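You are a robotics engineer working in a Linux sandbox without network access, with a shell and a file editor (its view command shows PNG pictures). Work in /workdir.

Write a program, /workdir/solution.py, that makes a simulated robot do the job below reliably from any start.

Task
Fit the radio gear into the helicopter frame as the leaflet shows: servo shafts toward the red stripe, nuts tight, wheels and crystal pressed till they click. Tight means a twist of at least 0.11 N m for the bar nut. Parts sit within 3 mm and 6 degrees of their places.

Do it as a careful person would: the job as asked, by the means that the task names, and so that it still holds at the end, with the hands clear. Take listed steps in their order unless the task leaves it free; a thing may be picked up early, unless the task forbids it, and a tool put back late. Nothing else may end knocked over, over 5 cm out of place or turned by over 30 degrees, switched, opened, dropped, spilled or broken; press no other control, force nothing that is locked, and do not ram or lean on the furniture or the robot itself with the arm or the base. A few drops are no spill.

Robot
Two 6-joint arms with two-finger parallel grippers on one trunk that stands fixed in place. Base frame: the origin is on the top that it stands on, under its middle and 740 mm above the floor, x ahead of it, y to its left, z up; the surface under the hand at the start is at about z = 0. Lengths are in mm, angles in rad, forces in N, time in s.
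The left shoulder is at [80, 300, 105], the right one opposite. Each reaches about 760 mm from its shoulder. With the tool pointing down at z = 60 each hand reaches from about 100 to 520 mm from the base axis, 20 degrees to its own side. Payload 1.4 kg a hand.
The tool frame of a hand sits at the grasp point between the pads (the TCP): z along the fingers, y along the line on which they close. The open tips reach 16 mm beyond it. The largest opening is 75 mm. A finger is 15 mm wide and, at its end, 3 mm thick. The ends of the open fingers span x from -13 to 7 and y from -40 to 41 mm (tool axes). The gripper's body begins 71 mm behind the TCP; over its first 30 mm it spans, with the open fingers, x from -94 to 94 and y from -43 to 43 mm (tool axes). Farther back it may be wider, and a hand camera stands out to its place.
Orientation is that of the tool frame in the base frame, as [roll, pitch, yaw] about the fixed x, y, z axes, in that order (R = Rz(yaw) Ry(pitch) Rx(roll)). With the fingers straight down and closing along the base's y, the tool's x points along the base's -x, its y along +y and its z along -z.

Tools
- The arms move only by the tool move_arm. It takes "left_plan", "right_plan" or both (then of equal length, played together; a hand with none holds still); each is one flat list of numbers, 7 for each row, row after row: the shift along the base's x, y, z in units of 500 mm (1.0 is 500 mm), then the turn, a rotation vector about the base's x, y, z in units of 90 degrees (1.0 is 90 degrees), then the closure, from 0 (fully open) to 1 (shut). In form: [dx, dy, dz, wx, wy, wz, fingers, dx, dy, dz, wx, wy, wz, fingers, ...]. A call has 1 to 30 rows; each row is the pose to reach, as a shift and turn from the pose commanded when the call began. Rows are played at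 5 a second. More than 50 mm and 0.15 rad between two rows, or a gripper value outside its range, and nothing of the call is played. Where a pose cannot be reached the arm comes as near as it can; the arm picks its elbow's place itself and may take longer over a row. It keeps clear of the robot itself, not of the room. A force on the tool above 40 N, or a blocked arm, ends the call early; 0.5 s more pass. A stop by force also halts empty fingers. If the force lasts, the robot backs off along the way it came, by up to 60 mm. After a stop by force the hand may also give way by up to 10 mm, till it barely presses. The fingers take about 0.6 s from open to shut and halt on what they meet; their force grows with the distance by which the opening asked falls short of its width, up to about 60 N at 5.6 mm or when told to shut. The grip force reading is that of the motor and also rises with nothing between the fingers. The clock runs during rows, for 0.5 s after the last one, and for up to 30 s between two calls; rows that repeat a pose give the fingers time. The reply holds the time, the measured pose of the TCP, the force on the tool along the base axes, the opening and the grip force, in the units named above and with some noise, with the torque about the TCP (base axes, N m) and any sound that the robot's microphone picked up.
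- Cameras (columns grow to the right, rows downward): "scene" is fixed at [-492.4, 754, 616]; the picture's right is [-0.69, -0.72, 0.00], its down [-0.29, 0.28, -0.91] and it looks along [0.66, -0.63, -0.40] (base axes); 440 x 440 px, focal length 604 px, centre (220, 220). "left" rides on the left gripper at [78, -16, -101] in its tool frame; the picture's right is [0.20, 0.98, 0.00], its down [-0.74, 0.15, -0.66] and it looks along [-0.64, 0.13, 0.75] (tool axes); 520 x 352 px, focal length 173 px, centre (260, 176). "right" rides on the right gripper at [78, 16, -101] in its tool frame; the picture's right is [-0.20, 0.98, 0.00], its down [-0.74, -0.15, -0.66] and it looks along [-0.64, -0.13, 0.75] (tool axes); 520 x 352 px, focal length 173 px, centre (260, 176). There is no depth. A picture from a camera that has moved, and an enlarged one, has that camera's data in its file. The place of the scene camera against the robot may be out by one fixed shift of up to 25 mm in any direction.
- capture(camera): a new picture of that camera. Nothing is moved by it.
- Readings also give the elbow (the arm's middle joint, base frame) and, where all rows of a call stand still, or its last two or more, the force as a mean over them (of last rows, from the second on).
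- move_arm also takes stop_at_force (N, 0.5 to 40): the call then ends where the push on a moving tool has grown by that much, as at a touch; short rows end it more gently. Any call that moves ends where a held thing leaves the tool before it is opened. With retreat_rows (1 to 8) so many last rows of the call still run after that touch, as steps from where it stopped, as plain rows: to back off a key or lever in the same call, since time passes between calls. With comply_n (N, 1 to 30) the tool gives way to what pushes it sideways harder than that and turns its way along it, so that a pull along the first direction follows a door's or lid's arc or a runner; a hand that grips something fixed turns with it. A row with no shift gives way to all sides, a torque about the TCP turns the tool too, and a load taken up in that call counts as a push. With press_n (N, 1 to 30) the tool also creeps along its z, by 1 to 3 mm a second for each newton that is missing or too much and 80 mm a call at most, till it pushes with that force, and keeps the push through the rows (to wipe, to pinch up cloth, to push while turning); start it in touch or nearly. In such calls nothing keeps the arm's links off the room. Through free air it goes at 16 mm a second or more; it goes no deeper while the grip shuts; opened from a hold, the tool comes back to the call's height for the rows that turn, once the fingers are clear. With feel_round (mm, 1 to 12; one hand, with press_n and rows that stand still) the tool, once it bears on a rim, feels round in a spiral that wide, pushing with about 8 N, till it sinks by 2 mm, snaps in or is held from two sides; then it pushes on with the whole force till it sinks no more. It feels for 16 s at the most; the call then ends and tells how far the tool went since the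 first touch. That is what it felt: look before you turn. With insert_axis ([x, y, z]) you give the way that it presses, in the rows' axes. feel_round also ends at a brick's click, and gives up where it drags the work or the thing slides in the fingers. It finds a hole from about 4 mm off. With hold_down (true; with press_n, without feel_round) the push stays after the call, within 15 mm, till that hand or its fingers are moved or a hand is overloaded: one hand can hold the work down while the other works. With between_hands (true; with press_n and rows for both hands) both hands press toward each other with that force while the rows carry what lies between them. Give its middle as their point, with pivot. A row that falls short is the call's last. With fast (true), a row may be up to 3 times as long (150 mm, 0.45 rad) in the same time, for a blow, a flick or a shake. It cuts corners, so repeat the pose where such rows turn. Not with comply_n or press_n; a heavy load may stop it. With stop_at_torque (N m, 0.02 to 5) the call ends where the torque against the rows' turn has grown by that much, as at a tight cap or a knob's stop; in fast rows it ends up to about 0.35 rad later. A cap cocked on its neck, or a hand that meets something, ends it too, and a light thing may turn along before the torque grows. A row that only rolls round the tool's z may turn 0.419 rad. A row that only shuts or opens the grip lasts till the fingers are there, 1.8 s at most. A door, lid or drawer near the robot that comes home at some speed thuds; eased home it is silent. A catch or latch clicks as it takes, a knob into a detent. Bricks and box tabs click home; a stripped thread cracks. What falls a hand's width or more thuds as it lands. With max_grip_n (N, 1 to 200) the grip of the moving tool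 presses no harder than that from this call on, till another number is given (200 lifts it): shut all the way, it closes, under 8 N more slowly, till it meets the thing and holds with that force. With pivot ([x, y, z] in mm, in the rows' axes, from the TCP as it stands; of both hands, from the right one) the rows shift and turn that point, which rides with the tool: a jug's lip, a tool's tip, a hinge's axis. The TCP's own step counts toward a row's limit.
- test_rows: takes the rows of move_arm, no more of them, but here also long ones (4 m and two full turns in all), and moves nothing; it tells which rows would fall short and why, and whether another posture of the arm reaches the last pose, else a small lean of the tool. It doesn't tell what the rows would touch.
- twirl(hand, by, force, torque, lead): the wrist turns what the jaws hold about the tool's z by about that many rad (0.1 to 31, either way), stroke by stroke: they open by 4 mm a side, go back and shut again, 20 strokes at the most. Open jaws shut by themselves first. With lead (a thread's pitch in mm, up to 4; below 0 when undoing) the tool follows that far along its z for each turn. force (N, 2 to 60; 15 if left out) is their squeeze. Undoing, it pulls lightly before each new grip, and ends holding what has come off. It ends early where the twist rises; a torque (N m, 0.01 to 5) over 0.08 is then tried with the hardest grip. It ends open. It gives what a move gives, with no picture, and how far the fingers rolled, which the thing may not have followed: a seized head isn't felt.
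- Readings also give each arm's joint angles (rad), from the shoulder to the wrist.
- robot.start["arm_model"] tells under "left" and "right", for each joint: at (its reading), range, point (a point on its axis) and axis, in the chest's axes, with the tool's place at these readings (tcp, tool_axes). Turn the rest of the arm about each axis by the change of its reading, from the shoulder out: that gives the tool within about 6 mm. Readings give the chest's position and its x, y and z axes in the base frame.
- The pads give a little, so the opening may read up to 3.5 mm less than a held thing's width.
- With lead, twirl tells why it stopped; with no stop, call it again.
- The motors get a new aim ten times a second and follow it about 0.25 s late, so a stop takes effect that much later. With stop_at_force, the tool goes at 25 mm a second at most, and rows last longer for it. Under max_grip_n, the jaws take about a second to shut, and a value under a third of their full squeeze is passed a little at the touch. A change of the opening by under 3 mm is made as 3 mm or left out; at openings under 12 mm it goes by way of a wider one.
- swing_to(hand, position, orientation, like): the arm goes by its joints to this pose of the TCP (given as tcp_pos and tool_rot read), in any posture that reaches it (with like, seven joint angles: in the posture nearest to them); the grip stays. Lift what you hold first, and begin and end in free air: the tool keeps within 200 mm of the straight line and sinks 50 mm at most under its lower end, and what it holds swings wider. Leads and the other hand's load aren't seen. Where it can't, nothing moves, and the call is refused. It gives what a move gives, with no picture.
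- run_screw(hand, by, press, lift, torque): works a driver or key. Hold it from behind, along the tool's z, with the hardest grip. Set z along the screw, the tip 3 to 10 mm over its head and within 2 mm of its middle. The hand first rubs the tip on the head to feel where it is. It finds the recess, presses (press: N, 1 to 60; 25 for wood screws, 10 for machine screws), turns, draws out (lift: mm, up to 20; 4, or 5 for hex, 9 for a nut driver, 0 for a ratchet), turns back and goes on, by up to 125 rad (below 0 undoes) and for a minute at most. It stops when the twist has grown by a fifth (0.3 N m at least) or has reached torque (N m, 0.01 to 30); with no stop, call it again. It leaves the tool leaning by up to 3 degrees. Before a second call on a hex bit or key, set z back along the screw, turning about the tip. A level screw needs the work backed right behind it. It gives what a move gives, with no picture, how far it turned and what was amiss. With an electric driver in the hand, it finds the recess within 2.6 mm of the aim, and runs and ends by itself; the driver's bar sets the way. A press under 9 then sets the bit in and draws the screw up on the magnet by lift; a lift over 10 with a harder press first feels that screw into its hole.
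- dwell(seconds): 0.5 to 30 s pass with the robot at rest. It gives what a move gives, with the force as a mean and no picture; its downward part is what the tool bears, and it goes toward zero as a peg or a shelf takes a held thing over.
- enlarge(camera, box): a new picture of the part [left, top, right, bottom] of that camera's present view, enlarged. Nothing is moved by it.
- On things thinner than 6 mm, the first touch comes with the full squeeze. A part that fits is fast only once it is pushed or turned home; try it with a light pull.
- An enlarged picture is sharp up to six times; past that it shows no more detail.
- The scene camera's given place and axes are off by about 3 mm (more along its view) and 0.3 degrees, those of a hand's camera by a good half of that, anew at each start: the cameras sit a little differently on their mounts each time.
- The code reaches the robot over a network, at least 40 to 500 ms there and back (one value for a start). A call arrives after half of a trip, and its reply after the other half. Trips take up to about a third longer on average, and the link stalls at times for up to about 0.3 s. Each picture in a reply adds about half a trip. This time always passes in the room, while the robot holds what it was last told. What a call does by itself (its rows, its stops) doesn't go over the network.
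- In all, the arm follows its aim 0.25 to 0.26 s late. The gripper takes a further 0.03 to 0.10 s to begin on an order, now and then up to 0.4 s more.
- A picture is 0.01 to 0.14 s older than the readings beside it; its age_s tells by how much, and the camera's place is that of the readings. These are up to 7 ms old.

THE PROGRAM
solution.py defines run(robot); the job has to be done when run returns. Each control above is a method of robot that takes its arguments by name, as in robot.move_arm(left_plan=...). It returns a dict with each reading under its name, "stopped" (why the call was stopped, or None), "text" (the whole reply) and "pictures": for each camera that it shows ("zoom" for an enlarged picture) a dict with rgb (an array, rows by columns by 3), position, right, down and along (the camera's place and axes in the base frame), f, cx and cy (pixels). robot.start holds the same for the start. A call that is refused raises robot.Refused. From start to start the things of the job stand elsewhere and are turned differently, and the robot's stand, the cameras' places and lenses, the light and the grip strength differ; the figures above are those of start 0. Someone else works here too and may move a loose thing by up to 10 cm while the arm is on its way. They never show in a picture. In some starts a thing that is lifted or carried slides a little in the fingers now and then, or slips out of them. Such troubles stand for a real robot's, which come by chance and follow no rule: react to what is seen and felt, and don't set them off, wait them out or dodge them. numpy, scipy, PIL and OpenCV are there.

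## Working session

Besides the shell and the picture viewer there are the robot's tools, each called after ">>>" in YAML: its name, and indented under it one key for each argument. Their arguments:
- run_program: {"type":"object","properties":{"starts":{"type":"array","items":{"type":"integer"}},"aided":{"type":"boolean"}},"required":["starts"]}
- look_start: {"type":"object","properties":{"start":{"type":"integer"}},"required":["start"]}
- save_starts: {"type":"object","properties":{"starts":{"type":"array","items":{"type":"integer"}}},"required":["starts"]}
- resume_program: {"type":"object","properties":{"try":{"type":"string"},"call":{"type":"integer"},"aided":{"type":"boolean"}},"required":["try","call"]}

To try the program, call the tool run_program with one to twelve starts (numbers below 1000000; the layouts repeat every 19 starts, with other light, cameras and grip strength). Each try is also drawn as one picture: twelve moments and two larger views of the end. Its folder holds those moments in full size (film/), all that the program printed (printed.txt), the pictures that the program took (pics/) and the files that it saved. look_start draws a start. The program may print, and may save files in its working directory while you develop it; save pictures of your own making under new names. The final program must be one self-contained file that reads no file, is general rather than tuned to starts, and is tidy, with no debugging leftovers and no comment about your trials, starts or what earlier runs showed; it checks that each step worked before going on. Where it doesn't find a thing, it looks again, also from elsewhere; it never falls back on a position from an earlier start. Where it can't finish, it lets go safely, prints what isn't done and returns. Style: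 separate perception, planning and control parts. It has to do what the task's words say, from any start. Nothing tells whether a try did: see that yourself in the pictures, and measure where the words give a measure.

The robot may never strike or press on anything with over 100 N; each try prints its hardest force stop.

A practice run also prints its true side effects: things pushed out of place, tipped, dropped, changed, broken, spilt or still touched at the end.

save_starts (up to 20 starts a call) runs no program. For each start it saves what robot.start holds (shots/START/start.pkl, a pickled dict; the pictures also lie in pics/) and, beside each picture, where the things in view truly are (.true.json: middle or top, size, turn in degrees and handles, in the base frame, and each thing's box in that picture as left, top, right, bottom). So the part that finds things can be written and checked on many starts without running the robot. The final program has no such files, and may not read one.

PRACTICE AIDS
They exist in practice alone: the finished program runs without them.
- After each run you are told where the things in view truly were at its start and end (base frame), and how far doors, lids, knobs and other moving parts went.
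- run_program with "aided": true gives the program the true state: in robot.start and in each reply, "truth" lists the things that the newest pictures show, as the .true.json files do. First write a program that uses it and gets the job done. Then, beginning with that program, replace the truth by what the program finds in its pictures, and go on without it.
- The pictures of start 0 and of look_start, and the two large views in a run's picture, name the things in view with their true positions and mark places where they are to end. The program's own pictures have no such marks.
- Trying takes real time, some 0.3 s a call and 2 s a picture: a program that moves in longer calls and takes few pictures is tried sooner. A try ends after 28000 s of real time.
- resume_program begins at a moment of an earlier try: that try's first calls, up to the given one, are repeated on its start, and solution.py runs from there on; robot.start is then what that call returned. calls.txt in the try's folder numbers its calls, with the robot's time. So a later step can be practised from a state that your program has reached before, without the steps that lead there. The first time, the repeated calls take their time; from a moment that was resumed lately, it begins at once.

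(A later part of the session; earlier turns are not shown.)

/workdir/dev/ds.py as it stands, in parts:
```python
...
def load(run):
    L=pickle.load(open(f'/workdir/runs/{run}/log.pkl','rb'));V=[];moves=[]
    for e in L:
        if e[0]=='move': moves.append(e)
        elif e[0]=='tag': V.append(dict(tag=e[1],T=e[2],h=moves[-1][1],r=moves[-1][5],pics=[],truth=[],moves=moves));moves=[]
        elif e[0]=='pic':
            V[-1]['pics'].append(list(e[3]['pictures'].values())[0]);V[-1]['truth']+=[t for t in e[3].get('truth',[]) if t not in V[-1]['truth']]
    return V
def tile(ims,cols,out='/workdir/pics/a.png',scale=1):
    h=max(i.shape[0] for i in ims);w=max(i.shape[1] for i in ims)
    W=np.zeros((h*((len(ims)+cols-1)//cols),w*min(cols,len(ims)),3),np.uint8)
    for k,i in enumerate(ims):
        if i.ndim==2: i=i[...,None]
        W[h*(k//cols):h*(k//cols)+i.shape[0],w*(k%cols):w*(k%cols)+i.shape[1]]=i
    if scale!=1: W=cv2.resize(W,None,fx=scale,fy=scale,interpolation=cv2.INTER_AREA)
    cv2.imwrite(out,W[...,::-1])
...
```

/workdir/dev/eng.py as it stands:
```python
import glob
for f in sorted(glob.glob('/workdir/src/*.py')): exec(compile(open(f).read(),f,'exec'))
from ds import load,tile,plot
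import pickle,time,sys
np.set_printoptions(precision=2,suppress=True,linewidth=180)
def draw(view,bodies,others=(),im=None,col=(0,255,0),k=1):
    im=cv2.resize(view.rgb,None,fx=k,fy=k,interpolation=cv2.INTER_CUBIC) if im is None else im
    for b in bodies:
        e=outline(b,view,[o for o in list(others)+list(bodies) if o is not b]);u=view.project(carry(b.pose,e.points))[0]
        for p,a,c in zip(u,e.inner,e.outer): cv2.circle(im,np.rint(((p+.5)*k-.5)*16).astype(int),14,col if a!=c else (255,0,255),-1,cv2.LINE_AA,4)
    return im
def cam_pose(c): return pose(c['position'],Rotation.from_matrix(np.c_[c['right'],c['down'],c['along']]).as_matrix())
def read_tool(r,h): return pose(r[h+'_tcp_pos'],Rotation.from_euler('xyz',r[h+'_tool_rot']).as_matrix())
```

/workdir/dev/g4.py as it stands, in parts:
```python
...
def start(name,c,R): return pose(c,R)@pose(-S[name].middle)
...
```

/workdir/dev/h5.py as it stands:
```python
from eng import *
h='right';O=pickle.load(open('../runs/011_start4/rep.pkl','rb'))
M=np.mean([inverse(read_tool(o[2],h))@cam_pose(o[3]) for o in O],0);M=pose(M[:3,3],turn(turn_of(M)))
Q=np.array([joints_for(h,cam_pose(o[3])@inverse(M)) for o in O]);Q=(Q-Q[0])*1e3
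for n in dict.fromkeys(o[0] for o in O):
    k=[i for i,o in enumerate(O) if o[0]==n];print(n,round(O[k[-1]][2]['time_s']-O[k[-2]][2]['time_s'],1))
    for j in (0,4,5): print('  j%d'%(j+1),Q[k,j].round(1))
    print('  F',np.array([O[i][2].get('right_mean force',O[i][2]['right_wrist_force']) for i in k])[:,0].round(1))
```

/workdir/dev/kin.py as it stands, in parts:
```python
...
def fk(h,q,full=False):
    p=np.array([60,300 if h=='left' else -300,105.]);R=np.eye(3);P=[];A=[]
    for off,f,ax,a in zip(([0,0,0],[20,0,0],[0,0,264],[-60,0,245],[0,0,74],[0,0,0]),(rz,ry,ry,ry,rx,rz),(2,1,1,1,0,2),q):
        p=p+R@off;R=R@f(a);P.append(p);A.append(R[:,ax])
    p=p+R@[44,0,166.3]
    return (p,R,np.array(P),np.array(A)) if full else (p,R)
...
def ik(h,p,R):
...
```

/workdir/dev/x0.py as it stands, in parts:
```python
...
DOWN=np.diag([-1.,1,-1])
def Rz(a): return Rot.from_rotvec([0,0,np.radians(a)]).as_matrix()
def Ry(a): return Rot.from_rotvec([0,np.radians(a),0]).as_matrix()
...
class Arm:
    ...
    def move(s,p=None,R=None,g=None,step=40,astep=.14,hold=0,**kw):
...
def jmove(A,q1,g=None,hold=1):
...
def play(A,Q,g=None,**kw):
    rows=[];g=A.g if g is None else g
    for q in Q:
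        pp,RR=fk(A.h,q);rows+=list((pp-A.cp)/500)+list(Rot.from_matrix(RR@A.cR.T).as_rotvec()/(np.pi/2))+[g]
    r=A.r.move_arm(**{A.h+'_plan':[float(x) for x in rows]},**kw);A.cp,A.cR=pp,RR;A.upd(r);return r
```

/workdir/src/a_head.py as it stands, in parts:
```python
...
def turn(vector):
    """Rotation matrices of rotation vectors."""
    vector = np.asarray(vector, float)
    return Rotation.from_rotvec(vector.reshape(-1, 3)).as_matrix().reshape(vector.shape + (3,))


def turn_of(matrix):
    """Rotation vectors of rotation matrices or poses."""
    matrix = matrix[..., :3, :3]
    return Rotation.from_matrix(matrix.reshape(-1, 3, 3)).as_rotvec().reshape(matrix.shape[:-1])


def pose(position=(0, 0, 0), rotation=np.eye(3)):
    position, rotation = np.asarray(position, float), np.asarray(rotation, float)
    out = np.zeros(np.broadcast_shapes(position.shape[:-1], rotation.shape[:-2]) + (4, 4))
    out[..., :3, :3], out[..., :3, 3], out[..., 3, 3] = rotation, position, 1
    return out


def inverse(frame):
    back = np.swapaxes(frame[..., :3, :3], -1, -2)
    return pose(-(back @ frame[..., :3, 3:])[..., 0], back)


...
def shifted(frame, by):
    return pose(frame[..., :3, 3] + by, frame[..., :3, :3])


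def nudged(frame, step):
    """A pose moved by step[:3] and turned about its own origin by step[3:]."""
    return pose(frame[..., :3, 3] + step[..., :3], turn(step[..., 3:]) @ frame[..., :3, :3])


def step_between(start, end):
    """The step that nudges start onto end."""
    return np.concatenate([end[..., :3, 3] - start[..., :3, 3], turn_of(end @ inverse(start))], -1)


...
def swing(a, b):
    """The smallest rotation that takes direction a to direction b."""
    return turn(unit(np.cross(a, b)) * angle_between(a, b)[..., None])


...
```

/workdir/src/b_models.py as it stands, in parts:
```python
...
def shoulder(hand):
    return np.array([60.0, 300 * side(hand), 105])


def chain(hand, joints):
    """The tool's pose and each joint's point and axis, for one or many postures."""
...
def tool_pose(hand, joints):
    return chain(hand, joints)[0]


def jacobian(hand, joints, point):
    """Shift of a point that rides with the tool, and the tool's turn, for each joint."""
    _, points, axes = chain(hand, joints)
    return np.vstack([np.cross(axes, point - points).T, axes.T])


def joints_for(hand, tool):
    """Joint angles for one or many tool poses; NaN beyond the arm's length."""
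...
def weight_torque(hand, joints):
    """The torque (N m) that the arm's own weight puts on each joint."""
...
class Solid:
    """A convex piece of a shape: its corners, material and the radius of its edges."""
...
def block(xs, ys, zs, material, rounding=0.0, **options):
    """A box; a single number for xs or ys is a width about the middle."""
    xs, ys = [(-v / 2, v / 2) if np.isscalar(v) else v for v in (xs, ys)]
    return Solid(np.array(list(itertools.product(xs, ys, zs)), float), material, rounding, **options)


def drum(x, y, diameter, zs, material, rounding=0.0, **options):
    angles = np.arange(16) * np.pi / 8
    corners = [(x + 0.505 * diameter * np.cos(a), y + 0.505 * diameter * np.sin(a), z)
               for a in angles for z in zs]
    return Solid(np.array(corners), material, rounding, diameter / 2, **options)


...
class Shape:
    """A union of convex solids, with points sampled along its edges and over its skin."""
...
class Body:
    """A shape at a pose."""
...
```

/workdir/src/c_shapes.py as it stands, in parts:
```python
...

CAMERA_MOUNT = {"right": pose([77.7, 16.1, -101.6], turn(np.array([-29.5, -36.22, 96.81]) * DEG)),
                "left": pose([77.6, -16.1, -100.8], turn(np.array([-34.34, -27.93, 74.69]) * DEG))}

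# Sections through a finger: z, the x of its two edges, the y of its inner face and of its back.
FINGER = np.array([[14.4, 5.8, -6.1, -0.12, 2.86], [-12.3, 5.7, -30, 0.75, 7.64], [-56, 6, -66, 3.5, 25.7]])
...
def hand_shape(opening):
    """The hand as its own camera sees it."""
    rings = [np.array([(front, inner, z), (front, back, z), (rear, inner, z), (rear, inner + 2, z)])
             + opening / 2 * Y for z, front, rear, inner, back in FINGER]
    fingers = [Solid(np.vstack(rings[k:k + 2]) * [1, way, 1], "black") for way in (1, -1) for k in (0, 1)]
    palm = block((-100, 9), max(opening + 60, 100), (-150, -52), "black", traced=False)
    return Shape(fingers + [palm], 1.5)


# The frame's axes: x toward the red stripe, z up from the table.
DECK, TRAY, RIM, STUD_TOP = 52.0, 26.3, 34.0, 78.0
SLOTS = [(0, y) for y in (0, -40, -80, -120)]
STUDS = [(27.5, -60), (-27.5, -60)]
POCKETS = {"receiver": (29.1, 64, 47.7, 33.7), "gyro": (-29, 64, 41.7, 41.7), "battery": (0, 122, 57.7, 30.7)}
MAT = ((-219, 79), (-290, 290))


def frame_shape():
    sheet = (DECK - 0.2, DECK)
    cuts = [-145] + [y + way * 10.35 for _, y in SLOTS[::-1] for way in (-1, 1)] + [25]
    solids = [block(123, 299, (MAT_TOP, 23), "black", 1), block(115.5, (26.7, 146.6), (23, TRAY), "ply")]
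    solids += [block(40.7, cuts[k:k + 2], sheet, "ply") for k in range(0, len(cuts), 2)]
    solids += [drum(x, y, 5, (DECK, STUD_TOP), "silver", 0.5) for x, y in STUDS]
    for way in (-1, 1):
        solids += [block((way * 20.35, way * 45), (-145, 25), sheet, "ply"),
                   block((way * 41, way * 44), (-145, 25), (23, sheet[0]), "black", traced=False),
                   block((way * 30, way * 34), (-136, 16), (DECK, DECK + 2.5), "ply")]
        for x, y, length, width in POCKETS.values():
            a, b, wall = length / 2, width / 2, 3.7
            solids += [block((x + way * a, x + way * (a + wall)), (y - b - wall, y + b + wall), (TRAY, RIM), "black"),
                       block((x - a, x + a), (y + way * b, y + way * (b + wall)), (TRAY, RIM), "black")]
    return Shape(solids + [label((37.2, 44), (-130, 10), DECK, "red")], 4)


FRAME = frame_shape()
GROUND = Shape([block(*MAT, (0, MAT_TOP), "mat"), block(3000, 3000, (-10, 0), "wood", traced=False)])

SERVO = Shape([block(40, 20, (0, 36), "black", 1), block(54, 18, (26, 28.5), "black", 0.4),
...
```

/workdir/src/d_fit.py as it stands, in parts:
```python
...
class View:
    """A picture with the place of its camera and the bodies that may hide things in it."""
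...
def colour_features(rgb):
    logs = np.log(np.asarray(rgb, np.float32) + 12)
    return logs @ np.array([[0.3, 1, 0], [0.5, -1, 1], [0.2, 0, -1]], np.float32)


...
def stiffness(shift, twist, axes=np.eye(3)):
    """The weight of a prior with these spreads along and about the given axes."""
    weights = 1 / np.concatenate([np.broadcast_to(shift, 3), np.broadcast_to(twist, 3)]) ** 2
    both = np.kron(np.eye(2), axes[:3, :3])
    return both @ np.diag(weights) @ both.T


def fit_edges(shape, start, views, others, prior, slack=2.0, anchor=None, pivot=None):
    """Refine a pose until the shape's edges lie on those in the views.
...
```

>>> run_program:
  starts: [4]

```text
start 4: the program ran to its end; ended at 170 s after 160 calls; force stops 0; side effects: none; picture: runs/011_start4/film.png
truly, at the start (base frame, mm): servo middle [457.0, -110.0, 34.0], turned 89.0 degrees; servo middle [466.0, -162.0, 34.0], turned 138.0 degrees; servo middle [370.0, -132.0, 34.0], turned -90.0 degrees; servo middle [370.0, -192.0, 34.0], turned -90.0 degrees; clamp bar middle [320.0, 95.0, 20.0], turned -94.0 degrees; clamp bar middle [164.0, 111.0, 15.0], turned 14.0 degrees; flight battery middle [221.0, 332.0, 27.0], turned 52.0 degrees; silver gyro middle [460.0, 278.0, 29.0], turned -90.0 degrees; red receiver middle [337.0, 253.0, 23.0], turned 85.0 degrees; bar nut middle [307.0, -34.0, 18.0], turned -93.0 degrees; bar nut middle [200.0, -139.0, 6.0], turned -165.0 degrees; servo wheel middle [300.0, -112.0, 17.0], turned -90.0 degrees; servo wheel middle [311.0, -199.0, 17.0], turned -155.0 degrees; servo wheel middle [213.0, 52.0, 17.0], turned 89.0 degrees; servo wheel middle [214.0, -39.0, 17.0], turned 16.0 degrees; receiver crystal middle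 [345.0, 215.0, 15.0], turned -90.0 degrees
truly, at the end (base frame, mm): servo middle [457.0, -110.0, 34.0], turned 89.0 degrees; servo middle [466.0, -162.0, 34.0], turned 138.0 degrees; servo middle [370.0, -132.0, 34.0], turned -90.0 degrees; servo middle [370.0, -192.0, 34.0], turned -90.0 degrees; clamp bar middle [320.0, 95.0, 20.0], turned -94.0 degrees; clamp bar middle [164.0, 111.0, 15.0], turned 14.0 degrees; flight battery middle [221.0, 332.0, 27.0], turned 52.0 degrees; silver gyro middle [460.0, 278.0, 29.0], turned -90.0 degrees; red receiver middle [337.0, 253.0, 23.0], turned 85.0 degrees; bar nut middle [200.0, -139.0, 6.0], turned -165.0 degrees; servo wheel middle [311.0, -199.0, 17.0], turned -155.0 degrees; servo wheel middle [213.0, 52.0, 17.0], turned 89.0 degrees; servo wheel middle [214.0, -39.0, 17.0], turned 16.0 degrees; receiver crystal middle [345.0, 215.0, 15.0], turned -90.0 degrees; helicopter frame middle [430.0, 68.0, 45.0], turned -90.0 degrees; radio board middle [360.0, 68.0, 9.0], turned -90.0 degrees
```

```bash
cd /workdir/dev && python3 h5.py
```

```text
same 1.9
  j1 [ 0.  -0.2 -0.  -0.  -0.2 -0.1 -0.3 -0.1]
  j5 [ 0.  -0.1 -0.   0.  -0.1  0.  -0.1  0. ]
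  j6 [ 0.  -0.1  0.  -0.  -0.1  0.  -0.1  0.1]
  F [2.2 1.9 1.9 2.1 1.7 1.6 1.6 1.3]
j2 1row 1.6
  j1 [-1.3 -1.8 -1.9 -2.1 -1.8 -2.1 -1.8 -0.9]
  j5 [-0.2 -0.3 -0.1 -0.3 -0.  -0.2 -0.1 -0.1]
  j6 [-0.4 -0.3 -0.3 -0.4 -0.3 -0.3 -0.4 -0.1]
  F [ 0.6  0.1  0.2 -0.5 -0.6 -1.5 -1.  -0.3]
j2 hold 2.3
  j1 [-0.   0.3 -0.9 -0.5  0.1  0.1  0.5  0.4]
  j5 [ 0.1 -0.2 -0.1 -0.3 -0.1 -0.3  0.  -0.2]
  j6 [ 0.1  0.1 -0.1 -0.1  0.1 -0.1 -0.1 -0.2]
  F [-0.4 -1.5 -0.1 -1.4 -0.6 -1.  -1.6 -0.7]
j2 fast 2.2
  j1 [ 0.7 -1.1 -1.8 -1.  -0.2 -0.8 -2.1 -2.3]
  j5 [ 0.1 -0.3  0.1 -0.1  0.1 -0.7 -0.5 -0.1]
  j6 [-0.2 -0.5 -0.8 -0.5 -0.4 -0.9 -1.2 -0.5]
  F [-1.1 -0.6 -1.1 -0.7 -1.8 -0.6 -0.9 -0.1]
j2 ramp 3.3
  j1 [-0.6 -2.7 -1.2 -1.7 -1.6 -2.5 -1.4 -2.3]
  j5 [ 0.3 -0.1  0.3 -0.   0.3 -0.1  0.3 -0.1]
  j6 [-0.3 -0.6 -0.3 -0.4 -0.5 -0.6 -0.6 -0.6]
  F [-1.1  2.1 -0.3  0.1 -0.5 -0.7  0.2 -0.1]
j1 stair 1.8
  j1 [-3.2 -3.2 -3.2 -2.6 -2.5 -2.5 -2.6 -1.9 -2.  -2.  -2.  -2.  -1.8 -1.8 -1.8 -1.8]
  j5 [-0.  -0.   0.   0.   0.   0.1 -0.   0.1  0.1  0.1  0.   0.1  0.1  0.1  0.1  0.1]
  j6 [-0.8 -0.8 -0.8 -0.9 -0.7 -0.6 -0.8 -0.6 -0.7 -0.7 -0.7 -0.7 -0.7 -0.7 -0.7 -0.7]
  F [ 1.2  0.7  0.6  0.6  1.2  1.2 -0.2 -0.2 -0.6 -1.   0.8 -0.4  0.8  0.5  0.7  0.7]
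j6 stair 1.8
  j1 [-2.8 -3.6 -3.6 -3.6 -3.6 -3.6 -3.8 -3.8 -3.  -3.  -2.6 -2.6]
  j5 [ 0.1 -0.   0.  -0.1 -0.  -0.  -0.1 -0.1 -0.  -0.  -0.  -0. ]
  j6 [-0.7 -1.  -1.  -1.  -0.9 -1.  -1.  -1.  -0.9 -0.9 -0.9 -0.9]
  F [-0.6  0.2  0.8  0.9 -0.1 -0.7  0.2  0.   0.3  0.9  0.6 -0.2]
swing 1.8
  j1 [-1.9 -2.  -1.5 -2.  -1.7 -2. ]
  j5 [ 0.2 -0.1  0.2 -0.   0.3  0. ]
  j6 [-0.8 -0.8 -0.8 -0.8 -0.8 -0.8]
  F [-0.6 -0.4 -1.2 -1.  -1.2  0. ]
same2 2.0
  j1 [-1.8 -2.  -2.  -2. ]
  j5 [0.2 0.1 0.1 0.1]
  j6 [-0.6 -0.8 -0.8 -0.8]
  F [0.2 0.3 0.6 0.7]
```

```bash
cd /workdir && cat > dev/x2.py <<'E'
def run(robot):
    A=Arm(robot,'right');B=Arm(robot,'left');rng=np.random.default_rng(1)
    for a,y in((A,-300),(B,300)): a.move([350,y,190],Ry(-25)@DOWN)
    jmove(B,ik('left',np.array([260,380,220.]),Rz(20)@Ry(-35)@DOWN))
    q0=ik('right',np.array([400,-10,160.]),Rz(20)@Ry(-25)@DOWN);jmove(A,q0)
    b=np.array([7,20,21,15,14,15])*1e-3;out=[]
    def sw(q):
        p,R=fk('right',q);r=robot.swing_to(hand='right',position=p.tolist(),orientation=Rot.from_matrix(R).as_euler('xyz').tolist());A.cp,A.cR=p,R;return r
    for name,kw in (('plain',{}),('swing',None),('comply',dict(comply_n=30)),('stop',dict(stop_at_force=40)),('torque',dict(stop_at_torque=5)),('pivot',dict(pivot=[0,0,0]))):
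        sw(q0);amp=.025;n=3
        for s in (np.array([1,1,-1,1,1,1]),):
            for k in range(11):
                t=q0+rng.normal(size=6)*.003;lo=t-s*(amp+b);hi=t+s*b
                if kw is None: sw(lo);r=sw(hi)
                else: play(A,[lo]*2,**kw);r=play(A,[lo+(hi-lo)*(i+1)/n for i in range(n)]+[hi]*2,**kw)
                out.append((name,s[0],hi,r))
    pickle.dump(out,open('rep.pkl','wb'))
E
cat dev/x0.py dev/kin.py dev/x2.py > solution.py; cat > dev/h3.py <<'E'
from eng import *
h='right'
for n in sys.argv[1:]:
    O=pickle.load(open('../runs/%s/rep.pkl'%n,'rb'))
    for name,s in dict.fromkeys(o[:2] for o in O):
            R=[o for o in O if o[0]==name and o[1]==s][1:]
            lag=np.array([o[2]-joints_for(h,read_tool(o[3],h)) for o in R])*1e3
            e=np.array([step_between(read_tool(o[3],h),tool_pose(h,o[2]))*[1,1,1,1e3,1e3,1e3] for o in R])
            print(name,lag.mean(0).round(1),lag.std(0).round(1),e.std(0),round(R[-1][3]['time_s']-R[-2][3]['time_s'],1),R[-1][3]['stopped'])
E
```

```text
(no output)
```

>>> run_program:
  starts: [4]

```text
start 4: the program ran to its end; ended at 221 s after 142 calls; force stops 0; side effects: none; picture: runs/012_start4/film.png
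truly, at the start (base frame, mm): servo middle [457.0, -110.0, 34.0], turned 89.0 degrees; servo middle [466.0, -162.0, 34.0], turned 138.0 degrees; servo middle [370.0, -132.0, 34.0], turned -90.0 degrees; servo middle [370.0, -192.0, 34.0], turned -90.0 degrees; clamp bar middle [320.0, 95.0, 20.0], turned -94.0 degrees; clamp bar middle [164.0, 111.0, 15.0], turned 14.0 degrees; flight battery middle [221.0, 332.0, 27.0], turned 52.0 degrees; silver gyro middle [460.0, 278.0, 29.0], turned -90.0 degrees; red receiver middle [337.0, 253.0, 23.0], turned 85.0 degrees; bar nut middle [307.0, -34.0, 18.0], turned -93.0 degrees; bar nut middle [200.0, -139.0, 6.0], turned -165.0 degrees; servo wheel middle [300.0, -112.0, 17.0], turned -90.0 degrees; servo wheel middle [311.0, -199.0, 17.0], turned -155.0 degrees; servo wheel middle [213.0, 52.0, 17.0], turned 89.0 degrees; servo wheel middle [214.0, -39.0, 17.0], turned 16.0 degrees; receiver crystal middle [345.0, 215.0, 15.0], turned -90.0 degrees
truly, at the end (base frame, mm): servo middle [457.0, -110.0, 34.0], turned 89.0 degrees; servo middle [466.0, -162.0, 34.0], turned 138.0 degrees; servo middle [370.0, -132.0, 34.0], turned -90.0 degrees; servo middle [370.0, -192.0, 34.0], turned -90.0 degrees; clamp bar middle [320.0, 95.0, 20.0], turned -94.0 degrees; clamp bar middle [164.0, 111.0, 15.0], turned 14.0 degrees; flight battery middle [221.0, 332.0, 27.0], turned 52.0 degrees; silver gyro middle [460.0, 278.0, 29.0], turned -90.0 degrees; red receiver middle [337.0, 253.0, 23.0], turned 85.0 degrees; bar nut middle [200.0, -139.0, 6.0], turned -165.0 degrees; servo wheel middle [311.0, -199.0, 17.0], turned -155.0 degrees; servo wheel middle [213.0, 52.0, 17.0], turned 89.0 degrees; servo wheel middle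 [214.0, -39.0, 17.0], turned 16.0 degrees; receiver crystal middle [345.0, 215.0, 15.0], turned -90.0 degrees; helicopter frame middle [430.0, 68.0, 45.0], turned -90.0 degrees; radio board middle [360.0, 68.0, 9.0], turned -90.0 degrees
```

```bash
cd /workdir/dev && python3 h3.py 012_start4
```

```text
plain [  5.6  21.4 -23.   17.9  16.1   9.3] [1.9 4.  6.2 4.8 2.3 2.7] [0.63 0.52 0.89 1.83 2.17 1.93] 3.1 None
swing [  7.3  26.7 -24.4  24.5  21.4  18.6] [1.2 3.3 6.  2.6 1.7 1.3] [0.65 0.6  0.47 1.68 1.48 1.11] 2.3 None
comply [  6.2  21.6 -22.5  17.3  15.9  11. ] [0.6 2.  3.4 2.7 1.1 2.4] [0.41 0.25 0.6  1.78 2.04 2.2 ] 3.2 None
stop [  7.2  24.9 -27.5  20.2  16.6  12. ] [1.5 3.  6.5 5.1 2.  2.7] [0.51 0.75 0.93 2.7  2.21 3.05] 3.5 None
torque [  6.5  20.1 -22.3  18.3  16.2  11.9] [1.5 3.6 6.6 5.5 2.  2.4] [0.71 0.33 0.81 2.44 2.63 2.1 ] 3.2 None
pivot [  4.9  23.3 -24.5  19.2  16.1   9.5] [1.9 4.1 6.3 3.9 1.4 2.8] [0.69 0.77 1.15 1.93 2.09 1.7 ] 3.2 None
```

```bash
cd /workdir
python3 - <<'E'
s=open('src/c_shapes.py').read()
a=s.index('CAMERA_MOUNT');b=s.index('# Sections through')
s=s[:a]+s[b:]
s=s.replace("""                   block((way * 41, way * 44), (-145, 25), (23, sheet[0]), "black", traced=False),
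""","").replace("""(23, TRAY), "ply")]
""","""(23, TRAY), "ply"),
              block(88, (-145, 25), (23, sheet[0] - 1), "black", traced=False)]
""")
s=s.replace("""    return Shape(fingers + [palm], 1.5)
""","""    return Shape(fingers + [palm], 1.5)


HAND_BODY = Shape([block((-98, 8), 88, (-92, -53), "black"), drum(-44, 0, 66, (-215, -90), "black"),
                   block((-44, 97), 56, (-128, -97), "black")])
LIMBS = [Shape([drum(0, 0, width, (-45, length + 45), "black")]) for width, length in ((100, 264), (110, 252), (80, 74))]
ARM_FOOT = Shape([drum(0, 0, 110, (-105, 30), "black"), block(90, 210, (-105, -95), "black")])
TRUNK = Shape([drum(0, 0, 120, (0, 45), "black"), drum(-5, 0, 70, (0, 600), "black")])


def arm_bodies(hand, joints):
    points = chain(hand, joints)[1]
    return [Body(ARM_FOOT, pose(points[0]))] + [Body(limb, pose(a, swing(Z, b - a)))
                                                for limb, a, b in zip(LIMBS, points[1:], points[2:])]
""")
s=s.replace("""GROUND = Shape([block(*MAT, (0, MAT_TOP), "mat"), block(3000, 3000, (-10, 0), "wood", traced=False)])
""","""GROUND = Shape([block(*MAT, (MAT_TOP - 1, MAT_TOP), "mat"), block(*MAT, (0, MAT_TOP - 1), "wood"),
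                block(3000, 3000, (-10, -0.5), "wood", traced=False)])
HOLDER = Shape([block((-129, -111), (118, 142), (MAT_TOP, 20), "white", 1)])
LEAFLET = Shape([Solid(np.array([(x, y, z) for x, z in ((105, 0), (290, 0), (275, 268)) for y in (-215, 215.)]), "white")], 10)
""")
open('src/c_shapes.py','w').write(s)
E
cat > src/e_calibration.py <<'E'
# ======================================================================================
# Perception: where the hands truly are
# ======================================================================================

JOINT_STIFFNESS = np.array([80, 80, 80, 10, 10, 10.])
PLAY_TORQUE = 0.3


@dataclass
class Sighting:
    """The helicopter frame as a hand camera saw it, and that arm's state at the time."""
    hand: str
    joints: np.ndarray
    terms: np.ndarray
    pivot: np.ndarray
    seen: np.ndarray
    weight: np.ndarray


class Calibration:
    """Learns from pictures how the motors' readings differ from the arms' true postures.

    Each joint has an offset, play and flex, and each camera sits a little off its mount.
    The helicopter frame, whose pose is found along with these, serves as the gauge.
    """
    MEAN = np.r_[np.zeros(6), np.full(6, -0.0027), -0.0007 * np.array([0, 1, 1, 3, 3, 3]), np.zeros(6)]
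    SPREAD = np.r_[[0.03, 0.008, 0.008, 0.06, 0.06, 0.06], np.full(6, 0.0008),
                   0.0003 * np.array([1, 1, 1, 5, 5, 5]), [1.5] * 3, [0.003] * 3]
    FRAME_SPREAD = np.array([100, 100, 0.3, 0.001, 0.001, 1])

    def __init__(self, mounts):
        self.mounts = mounts
        self.errors = {hand: self.MEAN.copy() for hand in HANDS}
        self.finger_fits = {hand: [] for hand in HANDS}
        self.sightings = []
        self.frame = None

    @staticmethod
    def terms(hand, joints, lag):
        """What multiplies each joint's offset, play and flex, given how far it trails its aim."""
        torque = JOINT_STIFFNESS * lag - weight_torque(hand, joints)
        return np.array([np.ones(6), np.tanh(torque / PLAY_TORQUE), torque])

    def correction(self, hand, terms):
        """True joint angles less read ones."""
        return (terms * self.errors[hand][:18].reshape(3, 6)).sum(-2)

    def mount(self, hand):
        return nudged(self.mounts[hand], self.errors[hand][18:])

    def add_fingers(self, hand, mount, information):
        """Take in the camera's pose on the hand, as a picture of the fingers gives it."""
        blur = np.linalg.inv(information + 1e-6 * np.eye(6)) + np.linalg.inv(stiffness(0.3, 0.001))
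        self.finger_fits[hand].append((step_between(self.mounts[hand], mount), np.linalg.inv(blur)))
        self.solve()

    def add_frame(self, hand, joints, lag, camera, fit, pivot):
        """Take in a fit of the frame to a view that had this camera pose."""
        seen = fit.pose @ pose(pivot)
        arm = jacobian(hand, joints, seen[:3, 3]) * [4e-4, 4e-4, 4e-4, 8e-4, 8e-4, 8e-4]
        blur = np.linalg.inv(fit.information + 1e-6 * np.eye(6)) + np.linalg.inv(stiffness(0.2, 0.002)) + arm @ arm.T
        self.sightings.append(Sighting(hand, joints, self.terms(hand, joints, lag), pose(pivot),
                                       inverse(camera) @ seen, np.linalg.inv(blur)))
        if self.frame is None:
            self.frame = fit.pose
        self.solve()

    def solve(self):
        count = len(self.MEAN)
        for _ in range(3):
            weight = np.diag(np.r_[self.SPREAD, self.SPREAD, self.FRAME_SPREAD] ** -2.0)
            level = np.zeros(6) if self.frame is None else np.r_[-self.frame[2, 3] * Z, np.cross(self.frame[:3, 2], Z)]
            pull = weight @ np.concatenate([self.MEAN - self.errors[hand] for hand in HANDS] + [level])
            for k, hand in enumerate(HANDS):
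                own = np.r_[k * count:(k + 1) * count, -6:0]
                more_weight, more_pull = self.evidence(hand)
                weight[np.ix_(own, own)] += more_weight
                pull[own] += more_pull
            step = np.linalg.solve(weight, pull)
            for k, hand in enumerate(HANDS):
                self.errors[hand] += step[k * count:(k + 1) * count]
            if self.frame is not None:
                self.frame = nudged(self.frame, step[-6:])

    def evidence(self, hand):
        """The normal equations of one arm's errors and the frame's pose."""
        weight, pull = np.zeros((30, 30)), np.zeros(30)
        for offset, certainty in self.finger_fits[hand]:
            weight[18:24, 18:24] += certainty
            pull[18:24] += certainty @ (offset - self.errors[hand][18:])
        own = [s for s in self.sightings if s.hand == hand]
        if not own:
            return weight, pull
        joints, terms, pivots, seen, weights = (np.array([getattr(s, name) for s in own])
                                                for name in ("joints", "terms", "pivot", "seen", "weight"))
        tool, points, axes = chain(hand, joints + self.correction(hand, terms))
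        camera = tool @ self.mount(hand)
        seen = camera @ seen
        miss = step_between(seen, self.frame @ pivots)

        def turning(about, through):
            return np.concatenate([np.cross(about, seen[:, None, :3, 3] - through), about], -1)

        def free(directions, through):
            return np.concatenate([np.concatenate([directions, 0 * directions], -1), turning(directions, through)], 1)

        rows = np.concatenate([(turning(axes, points)[:, None] * terms[..., None]).reshape(-1, 18, 6),
                               free(np.swapaxes(tool[:, :3, :3], 1, 2), camera[:, None, :3, 3]),
                               -free(np.tile(np.eye(3), (len(own), 1, 1)), self.frame[:3, 3])], 1)
        misfit = np.einsum("ni,nij,nj->n", miss, weights, miss)
        weighted = rows @ (weights / np.sqrt(1 + misfit / 20)[:, None, None])
        self.last = miss, misfit
        return weight + np.einsum("nij,nkj->ik", weighted, rows), pull + np.einsum("nij,nj->i", weighted, miss)


E
cd dev && python3 - <<'E'
from eng import *
for h in HANDS:
    A=[]
    for s in range(19):
        r=pickle.load(open('../shots/%d/start.pkl'%s,'rb'));M=inverse(read_tool(r,h))@cam_pose(r['pictures'][h]);A.append(np.r_[M[:3,3],turn_of(M)*57.3])
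    print(np.mean(A,0),np.std(A,0))
E
cat > i1.py <<'E'
from eng import *
mc=colour_features([140,150,160]);FP={1:(380,68),17:(380,168),11:(430,118),16:(430,168),10:(430,268),13:(430,268)}
out={};ims=[]
for s in (1,2,5,7,9,10,11,12,13,15,16,17):
    V=load('007_start%d'%s);r=pickle.load(open('../shots/%d/start.pkl'%s,'rb'))
    cal=Calibration({h:inverse(read_tool(r,h))@cam_pose(r['pictures'][h]) for h in HANDS});cal.frame=pose([*FP.get(s,(430,68)),0]);sup=[]
    for v in V:
        h=v['h'];m=v['moves'][-1];q=joints_for(h,cam_pose(v['pics'][1])@inverse(cal.mounts[h]));lag=joints_for(h,pose(m[2],m[3]))-q;v['q'],v['lag']=q,lag
        hs=hand_shape(round(v['r'][h+'_width']))
        if len(v['pics'])>3:
            w=View(v['pics'][3],cal.mount(h),mc);f=fit_edges(hs,np.eye(4),[w],[],stiffness(1.5,.003),1.5,pivot=w.eye)
            if f.support>.6: cal.add_fingers(h,inverse(f.pose)@w.camera,f.information)
        tool=tool_pose(h,q+cal.correction(h,cal.terms(h,q,lag)));cam=tool@cal.mount(h)
        ws=[View(p,cam,mc) for p in v['pics'][1:]]
        for w in ws: w.blockers=[Body(hs,tool)]
        n=sum(x.hand==h for x in cal.sightings)
        G=[(a,b) for a in(-6,-3,0,3,6) for b in(-3,0,3)] if n==0 else [(0,0),(1.5,0),(-1.5,0),(0,1.5),(0,-1.5)] if n<3 else [(0,0)]
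        fs=[]
        for a,b in G:
            F=cam@pose((0,0,0),turn(np.array([a,b,0])*DEG))@inverse(cam)@cal.frame
            fs.append(fit_edges(FRAME,F,ws,[Body(GROUND,shifted(F,-8*Z))],stiffness(8,.03),5 if n<3 else 2.5))
        f=max(fs,key=lambda f:f.support*f.count**.2);sup.append((round(f.support,2),f.count))
        if f.support>.6 and f.count>150: cal.add_frame(h,q,lag,cam,f,FRAME.middle)
    print(s,step_between(pose([*FP.get(s,(430,68)),0]),cal.frame)*[1,1,1,57,57,57],[x[0] for x in sup])
    for h in HANDS:
        cal.evidence(h);e=cal.errors[h];print('   ',e[:6]*57.3,e[18:21],'rms',np.sqrt((cal.last[0]**2).mean(0))*[1,1,1,1e3,1e3,1e3],cal.last[1].round())
    out[s]=(cal.frame,cal.errors,cal.mounts,[vars(x) for x in cal.sightings],cal.finger_fits,[(v['q']+cal.correction(v['h'],cal.terms(v['h'],v['q'],v['lag'])),cal.mount(v['h'])) for v in V])
pickle.dump(out,open('cal7.pkl','wb'))
E
time python3 i1.py
```

```text
[  77.63   16.05 -101.73  -29.52  -36.22   96.81] [0.54 0.74 0.21 0.07 0.06 0.06]
[  77.71  -16.13 -100.72  -34.38  -27.97   74.68] [0.23 0.2  0.2  0.06 0.06 0.06]
1 [ 13.76 -11.22  -0.06  -0.     0.11  -1.7 ] [0.87, 0.91, 0.78, 0.84, 0.75, 0.0, 0.75, 0.88, 0.91, 0.92, 0.84, 0.83, 0.94, 0.85]
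    [-2.22 -0.3  -0.19 -0.66 -2.03 -7.7 ] [ 1.42 -2.91 -0.03] rms [ 0.76  1.46  0.98  7.02  5.31 10.22] [ 4. 32.  8. 11. 74. 18.]
    [-1.89 -0.42 -0.77 -4.3  -0.12  0.07] [-1.99  2.92  0.34] rms [0.38 0.35 0.35 2.63 5.11 1.43] [ 3.  3.  2. 11.  2.  9.]
2 [-0.81 11.95 -0.07 -0.01  0.14  1.48] [0.8, 0.83, 0.71, 0.8, 0.82, 0.0, 0.78, 0.81, 0.84, 0.85, 0.83, 0.84, 0.89, 0.84]
    [ 2.37  0.37 -1.16 -1.48  1.91 -0.  ] [ 0.79 -0.86  0.54] rms [1.25 0.74 1.61 5.97 6.04 2.64] [22.  6. 16. 17. 17.  4.]
    [ 0.48 -0.77  0.58  0.92 -2.53  0.01] [ 2.31 -0.39 -4.22] rms [0.25 0.43 1.24 9.87 8.1  3.23] [ 5. 11. 12. 12.  9. 16.]
5 [15.48 -8.11 -0.03 -0.09  0.12 -1.39] [0.86, 0.86, 0.79, 0.87, 0.76, 0.0, 0.8, 0.87, 0.51, 0.81, 0.76, 0.85, 0.86, 0.85]
    [-1.16 -0.75 -0.07 -1.93  1.22  3.91] [-1.27 -0.09  1.01] rms [1.13 1.01 1.93 4.93 4.21 2.03] [18.  3.  6.  9. 37.  9.]
    [-0.59 -0.65  0.11 -4.61  2.07  1.57] [ 0.69 -0.18 -2.47] rms [0.9  0.45 0.94 5.84 5.28 2.12] [25.  8. 44.  6. 11.]
7 [-4.36  6.43  0.04 -0.    0.2   0.83] [0.9, 0.92, 0.84, 0.9, 0.86, 0.0, 0.81, 0.86, 0.89, 0.88, 0.8, 0.89, 0.86, 0.86]
    [ 1.66  0.29 -0.9  -0.28  2.98 -0.78] [-1.11 -1.87  1.06] rms [0.88 0.92 1.42 4.13 6.17 2.83] [17. 28.  9. 28. 14. 23.]
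    [-0.03 -0.77  0.59  0.54 -1.82  0.03] [0.27 0.73 0.21] rms [0.32 0.51 1.11 8.37 8.73 2.77] [ 7. 13. 14. 17.  9. 24.]
9 [ 5.34  7.73 -0.15 -0.02  0.15  1.26] [0.88, 0.87, 0.8, 0.87, 0.71, 0.0, 0.84, 0.87, 0.88, 0.89, 0.81, 0.88, 0.92, 0.85]
    [ 1.29 -0.2  -0.33 -3.07  0.18  0.79] [ 0.66 -0.03  0.79] rms [1.75 1.68 2.41 7.64 4.06 3.03] [22.  6.  7. 24. 69. 24.]
    [ 0.7  -0.62  0.37 -0.6  -1.01 -0.94] [ 0.2  -0.74 -3.02] rms [0.37 0.23 0.89 5.75 5.99 2.36] [ 6.  9.  7. 23.  3. 15.]
10 [-1.87  2.89  0.12  0.02  0.08  0.54] [0.41, 0.4, 0.49, 0.5, 0.54, 0.46, 0.29, 0.82, 0.35, 0.42, 0.87, 0.83, 0.87, 0.84, 0.81]
    [0. 0. 0. 0. 0. 0.] [-0.84 -0.1   1.74] rms [ 0.16  0.37  1.15 13.39 10.91  0.73] [25.  3.  5.  1. 19.  7.]
    [ 0.   -0.94  0.27  0.07 -1.21 -3.4 ] [-2.04  0.73  0.63] rms [ 0.16  0.37  1.15 13.38 10.92  0.73] [25.  3.  5.  1. 19.  7.]
11 [-6.05 -2.62  0.01 -0.08  0.16 -0.2 ] [0.88, 0.89, 0.83, 0.88, 0.0, 0.0, 0.85, 0.87, 0.88, 0.83, 0.86, 0.0, 0.91, 0.88, 0.85]
    [-0.08  0.   -0.02  1.7   1.15 -0.74] [-0.89 -0.52  1.54] rms [0.51 0.43 0.76 2.58 2.05 2.43] [ 2. 22. 12. 10.  2.]
    [-0.07 -0.63  0.31  0.83  0.49 -0.49] [-2.13  1.98  0.19] rms [0.24 0.22 1.16 7.35 8.37 2.92] [21.  4. 15. 17.  5. 12.  5.]
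12 [ 3.78  1.35  0.04 -0.01  0.24 -0.02] [0.88, 0.9, 0.83, 0.88, 0.78, 0.0, 0.82, 0.87, 0.89, 0.86, 0.82, 0.89, 0.92, 0.84]
    [-0.39  0.24 -0.56  0.02 -0.4   1.83] [-0.2  -1.53  4.03] rms [1.35 1.29 1.88 8.09 6.34 1.62] [27. 30. 16. 11. 54. 25.]
    [ 0.7  -0.86  0.39 -1.18  1.43 -1.61] [-1.14 -0.6  -0.43] rms [0.73 0.52 1.15 5.89 5.84 2.12] [13. 20.  6. 44. 15. 10.]
13 [-5.3   8.54 -0.1   0.07  0.12  1.1 ] [0.84, 0.88, 0.84, 0.83, 0.0, 0.8, 0.8, 0.86, 0.92, 0.83, 0.92, 0.85, 0.92, 0.88, 0.89]
    [ 2.18  0.25 -0.62 -1.4   2.98  0.35] [ 0.31 -1.    1.43] rms [0.75 0.56 0.86 4.27 1.47 3.36] [19.  9.  9. 14.  6.]
    [ 0.82 -1.03  0.38  0.64 -0.65  1.2 ] [ 0.68  0.62 -0.89] rms [0.73 0.74 0.59 8.69 9.73 2.88] [23.  8.  1.  2.  7. 11. 32. 28.]
15 [ 10.52 -10.33  -0.07  -0.07   0.11  -1.1 ] [0.87, 0.87, 0.84, 0.89, 0.8, 0.0, 0.77, 0.85, 0.51, 0.87, 0.83, 0.84, 0.87, 0.85]
    [-0.6  -0.53 -0.23 -1.16  1.8  -2.24] [-1.46 -0.96 -0.55] rms [1.71 1.13 1.99 7.97 4.72 3.04] [19. 22.  4.  8. 40. 11.]
    [-1.52 -0.79  0.13 -3.85 -0.5  -3.72] [-1.02  0.53  1.34] rms [0.5  0.45 0.77 3.99 5.25 3.73] [17.  3. 15.  3. 21.]
16 [-11.18  11.99   0.25  -0.04   0.13   1.91] [0.85, 0.83, 0.8, 0.87, 0.88, 0.91, 0.83, 0.87, 0.91, 0.87, 0.87, 0.0, 0.9, 0.85, 0.84]
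    [ 1.13 -0.36  0.08 -0.9  -1.82 -0.18] [0.26 0.47 1.76] rms [0.82 0.92 1.01 2.19 3.93 2.1 ] [ 7. 49. 16.  8. 17.]
    [ 1.77 -0.88  0.84  3.02 -0.31  1.16] [ 1.57 -0.55 -2.93] rms [0.33 0.43 1.05 8.23 7.5  2.32] [ 4. 14.  3.  8. 12. 10.  2.]
17 [ 9.74  5.47 -0.17  0.09  0.13  0.32] [0.87, 0.82, 0.82, 0.86, 0.65, 0.82, 0.82, 0.73, 0.93, 0.82, 0.92, 0.0, 0.95, 0.93, 0.86]
    [ 0.69  0.12 -0.36 -3.01  1.14  2.14] [-0.28 -2.82 -0.79] rms [ 0.48  1.08  1.14  4.69 10.36  4.09] [ 8. 69. 11. 20. 55. 11.]
    [-0.52 -0.26 -0.58 -2.27 -2.33  2.65] [ 2.11  0.36 -3.23] rms [0.35 0.89 0.72 4.02 5.51 5.08] [34.  6.  5.  2. 15.  6. 25.]
real	0m49.465s
user	0m48.949s
sys	0m0.396s
```

```bash
cd /workdir/dev && cat > i2.py <<'E'
from eng import *
FP={1:(380,68),17:(380,168),11:(430,118),16:(430,168),10:(430,268),13:(430,268)}
O=pickle.load(open('cal7.pkl','rb'))
def run(sig,show=False):
  tot=[];XS=[]
  for s,(F,E,M,S,FF,_) in O.items():
    for h in HANDS:
        own=[x for x in S if x['hand']==h]
        if len(own)<5: continue
        q,terms,piv,seen,W=(np.array([x[k] for x in own]) for k in('joints','terms','pivot','seen','weight'));L=np.swapaxes(np.linalg.cholesky(W),1,2)
        F=pose([*FP.get(s,(430,68)),0]);m0=np.mean([f[0] for f in FF[h]],0)
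        mean=np.r_[Calibration.MEAN[:18],m0,np.zeros(12)];sp=np.r_[Calibration.SPREAD[:18],[.4]*3,[.002]*3,sig]
        def miss(x):
            e=mean+x*sp;B=nudged(pose(shoulder(h)),e[24:30])@pose(-shoulder(h))
            return step_between(B@tool_pose(h,q+(terms*e[:18].reshape(3,6)).sum(1))@nudged(np.eye(4),e[30:])@nudged(M[h],e[18:24])@seen,F@piv)
        r=least_squares(lambda x:np.r_[(L@miss(x)[...,None]).ravel(),x],np.zeros(36));m=miss(r.x);tot.append(np.r_[np.sqrt((m**2).mean(0))*[1,1,1,1e3,1e3,1e3],2*r.cost]);e=mean+r.x*sp;XS.append(r.x)
        if show: print(s,h[0],e[:6]*57.3,e[24:27],e[27:30]*57.3,e[30:33],e[33:]*57.3,round(2*r.cost))
  print(sig,np.median(tot,0))
  if show: print(np.mean(XS,0),np.std(XS,0))
t=1e-6
run([15]*3+[t]*9);run([15]*3+[.02]*3+[t]*6);run([t]*6+[15]*3+[.03]*3);run([15]*3+[.02]*3+[15]*3+[.03]*3,True)
E
python3 i2.py
```

```text
[15, 15, 15, 1e-06, 1e-06, 1e-06, 1e-06, 1e-06, 1e-06, 1e-06, 1e-06, 1e-06] [ 0.52  0.47  1.14  6.21  5.72  2.05 90.23]
[15, 15, 15, 0.02, 0.02, 0.02, 1e-06, 1e-06, 1e-06, 1e-06, 1e-06, 1e-06] [ 0.35  0.33  0.67  5.21  5.24  1.58 42.56]
[1e-06, 1e-06, 1e-06, 1e-06, 1e-06, 1e-06, 15, 15, 15, 0.03, 0.03, 0.03] [  1.05   0.74   1.26   6.63   8.77   4.76 174.05]
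1 r [-0.26 -0.19 -0.41 -0.42 -2.43 -6.06] [-1.76 -1.28  0.02] [-0.21 -0.87 -0.12] [ 0.5  -0.82  2.73] [-0.13 -0.07 -1.51] 107
1 l [-0.21 -0.32 -0.06 -5.03 -0.05  0.01] [-21.24   2.45   2.43] [ 0.09 -0.38 -0.09] [ 0.58  0.22 -0.28] [ 0.08 -0.05 -0.  ] 33
2 r [ 0.41 -0.09 -0.2  -2.03  1.56 -0.11] [-8.47  0.11 -0.88] [-0.19 -0.56  0.18] [-0.96  0.86 -1.4 ] [-0.1  -0.02 -0.04] 50
2 l [-0.53 -0.46  0.52  1.1  -2.11  0.05] [ 7.18 -3.07 -2.71] [ 0.11 -1.03 -0.23] [-0.01  0.38  0.23] [-0.04  0.05  0.01] 39
5 r [ 0.18 -0.5  -0.1  -1.91  0.99  3.18] [-5.34 -1.84 -3.35] [ 0.1  -0.61  0.08] [ 1.28  0.43 -1.86] [-0.08 -0.12  0.79] 69
5 l [ 0.53 -0.2   0.29 -5.21  2.79  1.01] [-20.42   2.21   0.91] [ 0.9  -0.8   0.23] [-0.63 -0.52 -1.17] [-0.08  0.23  0.26] 31
7 r [ 0.25 -0.54 -0.14 -0.3   2.5  -0.82] [ 0.01  3.21 -4.06] [-0.35 -0.72  0.11] [ 0.8   0.72 -1.84] [-0.09  0.11 -0.21] 56
7 l [-0.23 -0.61  0.35  1.05 -1.41  0.22] [ 8.45 -4.2  -7.11] [ 0.1  -1.09 -0.1 ] [-0.09 -0.18 -1.73] [-0.09  0.13  0.06] 29
9 r [-0.13 -0.16 -0.39 -3.04 -0.35  0.75] [-12.56   1.17  -2.18] [-0.32 -0.8  -0.06] [ 1.04 -1.21 -1.41] [ 0.06 -0.21  0.2 ] 85
9 l [-0.16 -0.36  0.21 -0.34 -0.58 -0.68] [-0.1  -0.56 -2.46] [ 0.17 -0.98 -0.07] [-1.01 -0.24  0.96] [-0.02  0.07 -0.17] 21
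10 l [-0.43 -0.27  0.02  0.22 -1.17 -2.8 ] [ 1.32  0.46 -3.96] [-0.16 -0.94 -0.19] [ 1.64 -0.27 -0.33] [ 0.04 -0.05 -0.7 ] 44
11 r [ 0.19 -0.02 -0.28  2.59  0.46 -0.19] [12.05  0.27 -4.32] [-0.23 -1.26  0.08] [ 0.84 -1.21  1.33] [ 0.11 -0.14 -0.04] 10
11 l [ 0.21 -0.38  0.12  1.04  0.66 -0.31] [ 4.67  0.47 -1.41] [ 0.35 -0.65  0.09] [ 0.19 -0.5   0.42] [-0.07 -0.04 -0.07] 41
12 r [-0.11  0.17  0.01 -0.32 -1.21  1.74] [-0.35 -5.34 -1.71] [-0.56 -1.36 -0.05] [ 0.06  1.18 -1.42] [ 0.1  -0.08  0.42] 57
12 l [ 0.44 -0.28  0.15 -1.18  2.09 -1.44] [-3.35  2.05 -1.77] [ 0.5  -1.21  0.19] [ 0.22 -0.28  0.12] [-0.09  0.14 -0.36] 23
13 r [ 0.48 -0.1  -0.03 -1.77  2.59  0.2 ] [-6.96  1.88  0.87] [-0.37 -0.45  0.21] [ 1.04 -0.37 -2.88] [ 0.15 -0.05  0.05] 10
13 l [-0.01 -0.19  0.11  0.95 -0.58  1.06] [ 5.21 -3.02 -2.19] [-0.05 -1.13 -0.  ] [-0.15 -0.04  1.56] [-0.12 -0.17  0.27] 64
15 r [ 0.2  -0.58 -0.28 -1.16  1.55 -1.87] [-3.24  4.19 -3.5 ] [-0.03 -0.33  0.09] [ 1.41 -0.32 -2.77] [ 0.21 -0.05 -0.46] 81
15 l [-0.18 -0.12  0.22 -4.02 -0.01 -3.04] [-13.75   3.28  -2.42] [ 0.28 -1.1  -0.08] [-0.39 -1.53 -1.87] [-0.04  0.07 -0.75] 20
16 r [-0.38 -0.14 -0.52 -0.01 -2.75  0.44] [ 1.1  -2.66 -6.2 ] [-0.33 -1.55 -0.17] [ 0.74 -1.41  0.37] [ 0.1  -0.06  0.12] 18
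16 l [-0.18 -0.65  0.06  3.65 -0.27  0.82] [15.18  0.59 -4.74] [ 0.22 -0.25 -0.08] [ 0.79  0.07 -0.1 ] [ 0.05 -0.18  0.2 ] 41
17 r [ 0.01  0.22 -0.02 -2.8   0.53  1.73] [-10.74  -0.06  -4.17] [ 0.09 -1.59  0.  ] [ 0.74  1.05 -1.91] [ 0.13 -0.05  0.42] 30
17 l [-0.25 -0.81 -0.34 -2.35 -2.24  2.41] [-9.81 -6.35  0.43] [ 0.09  0.16 -0.11] [-0.17  0.76  0.61] [ 0.06 -0.01  0.6 ] 65
[15, 15, 15, 0.02, 0.02, 0.02, 15, 15, 15, 0.03, 0.03, 0.03] [ 0.29  0.27  0.62  5.34  5.19  1.65 40.93]
[-0.   -0.62 -0.07 -0.27  0.01 -0.05 -0.24  0.08  0.01  0.12 -0.07  0.03 -0.11 -0.    0.44  0.17 -0.02  0.02  0.   -0.   -0.    0.   -0.   -0.   -0.18 -0.02 -0.16  0.01 -0.74
 -0.    0.02 -0.01 -0.04  0.   -0.01 -0.02] [0.17 0.55 0.57 0.64 0.47 0.56 0.68 0.07 0.06 0.19 0.36 0.25 0.17 0.54 0.47 0.34 0.36 0.16 0.   0.   0.   0.   0.   0.02 0.62 0.18 0.15 0.28 0.37 0.12 0.05 0.05 0.1  0.06 0.06
 0.28]
```

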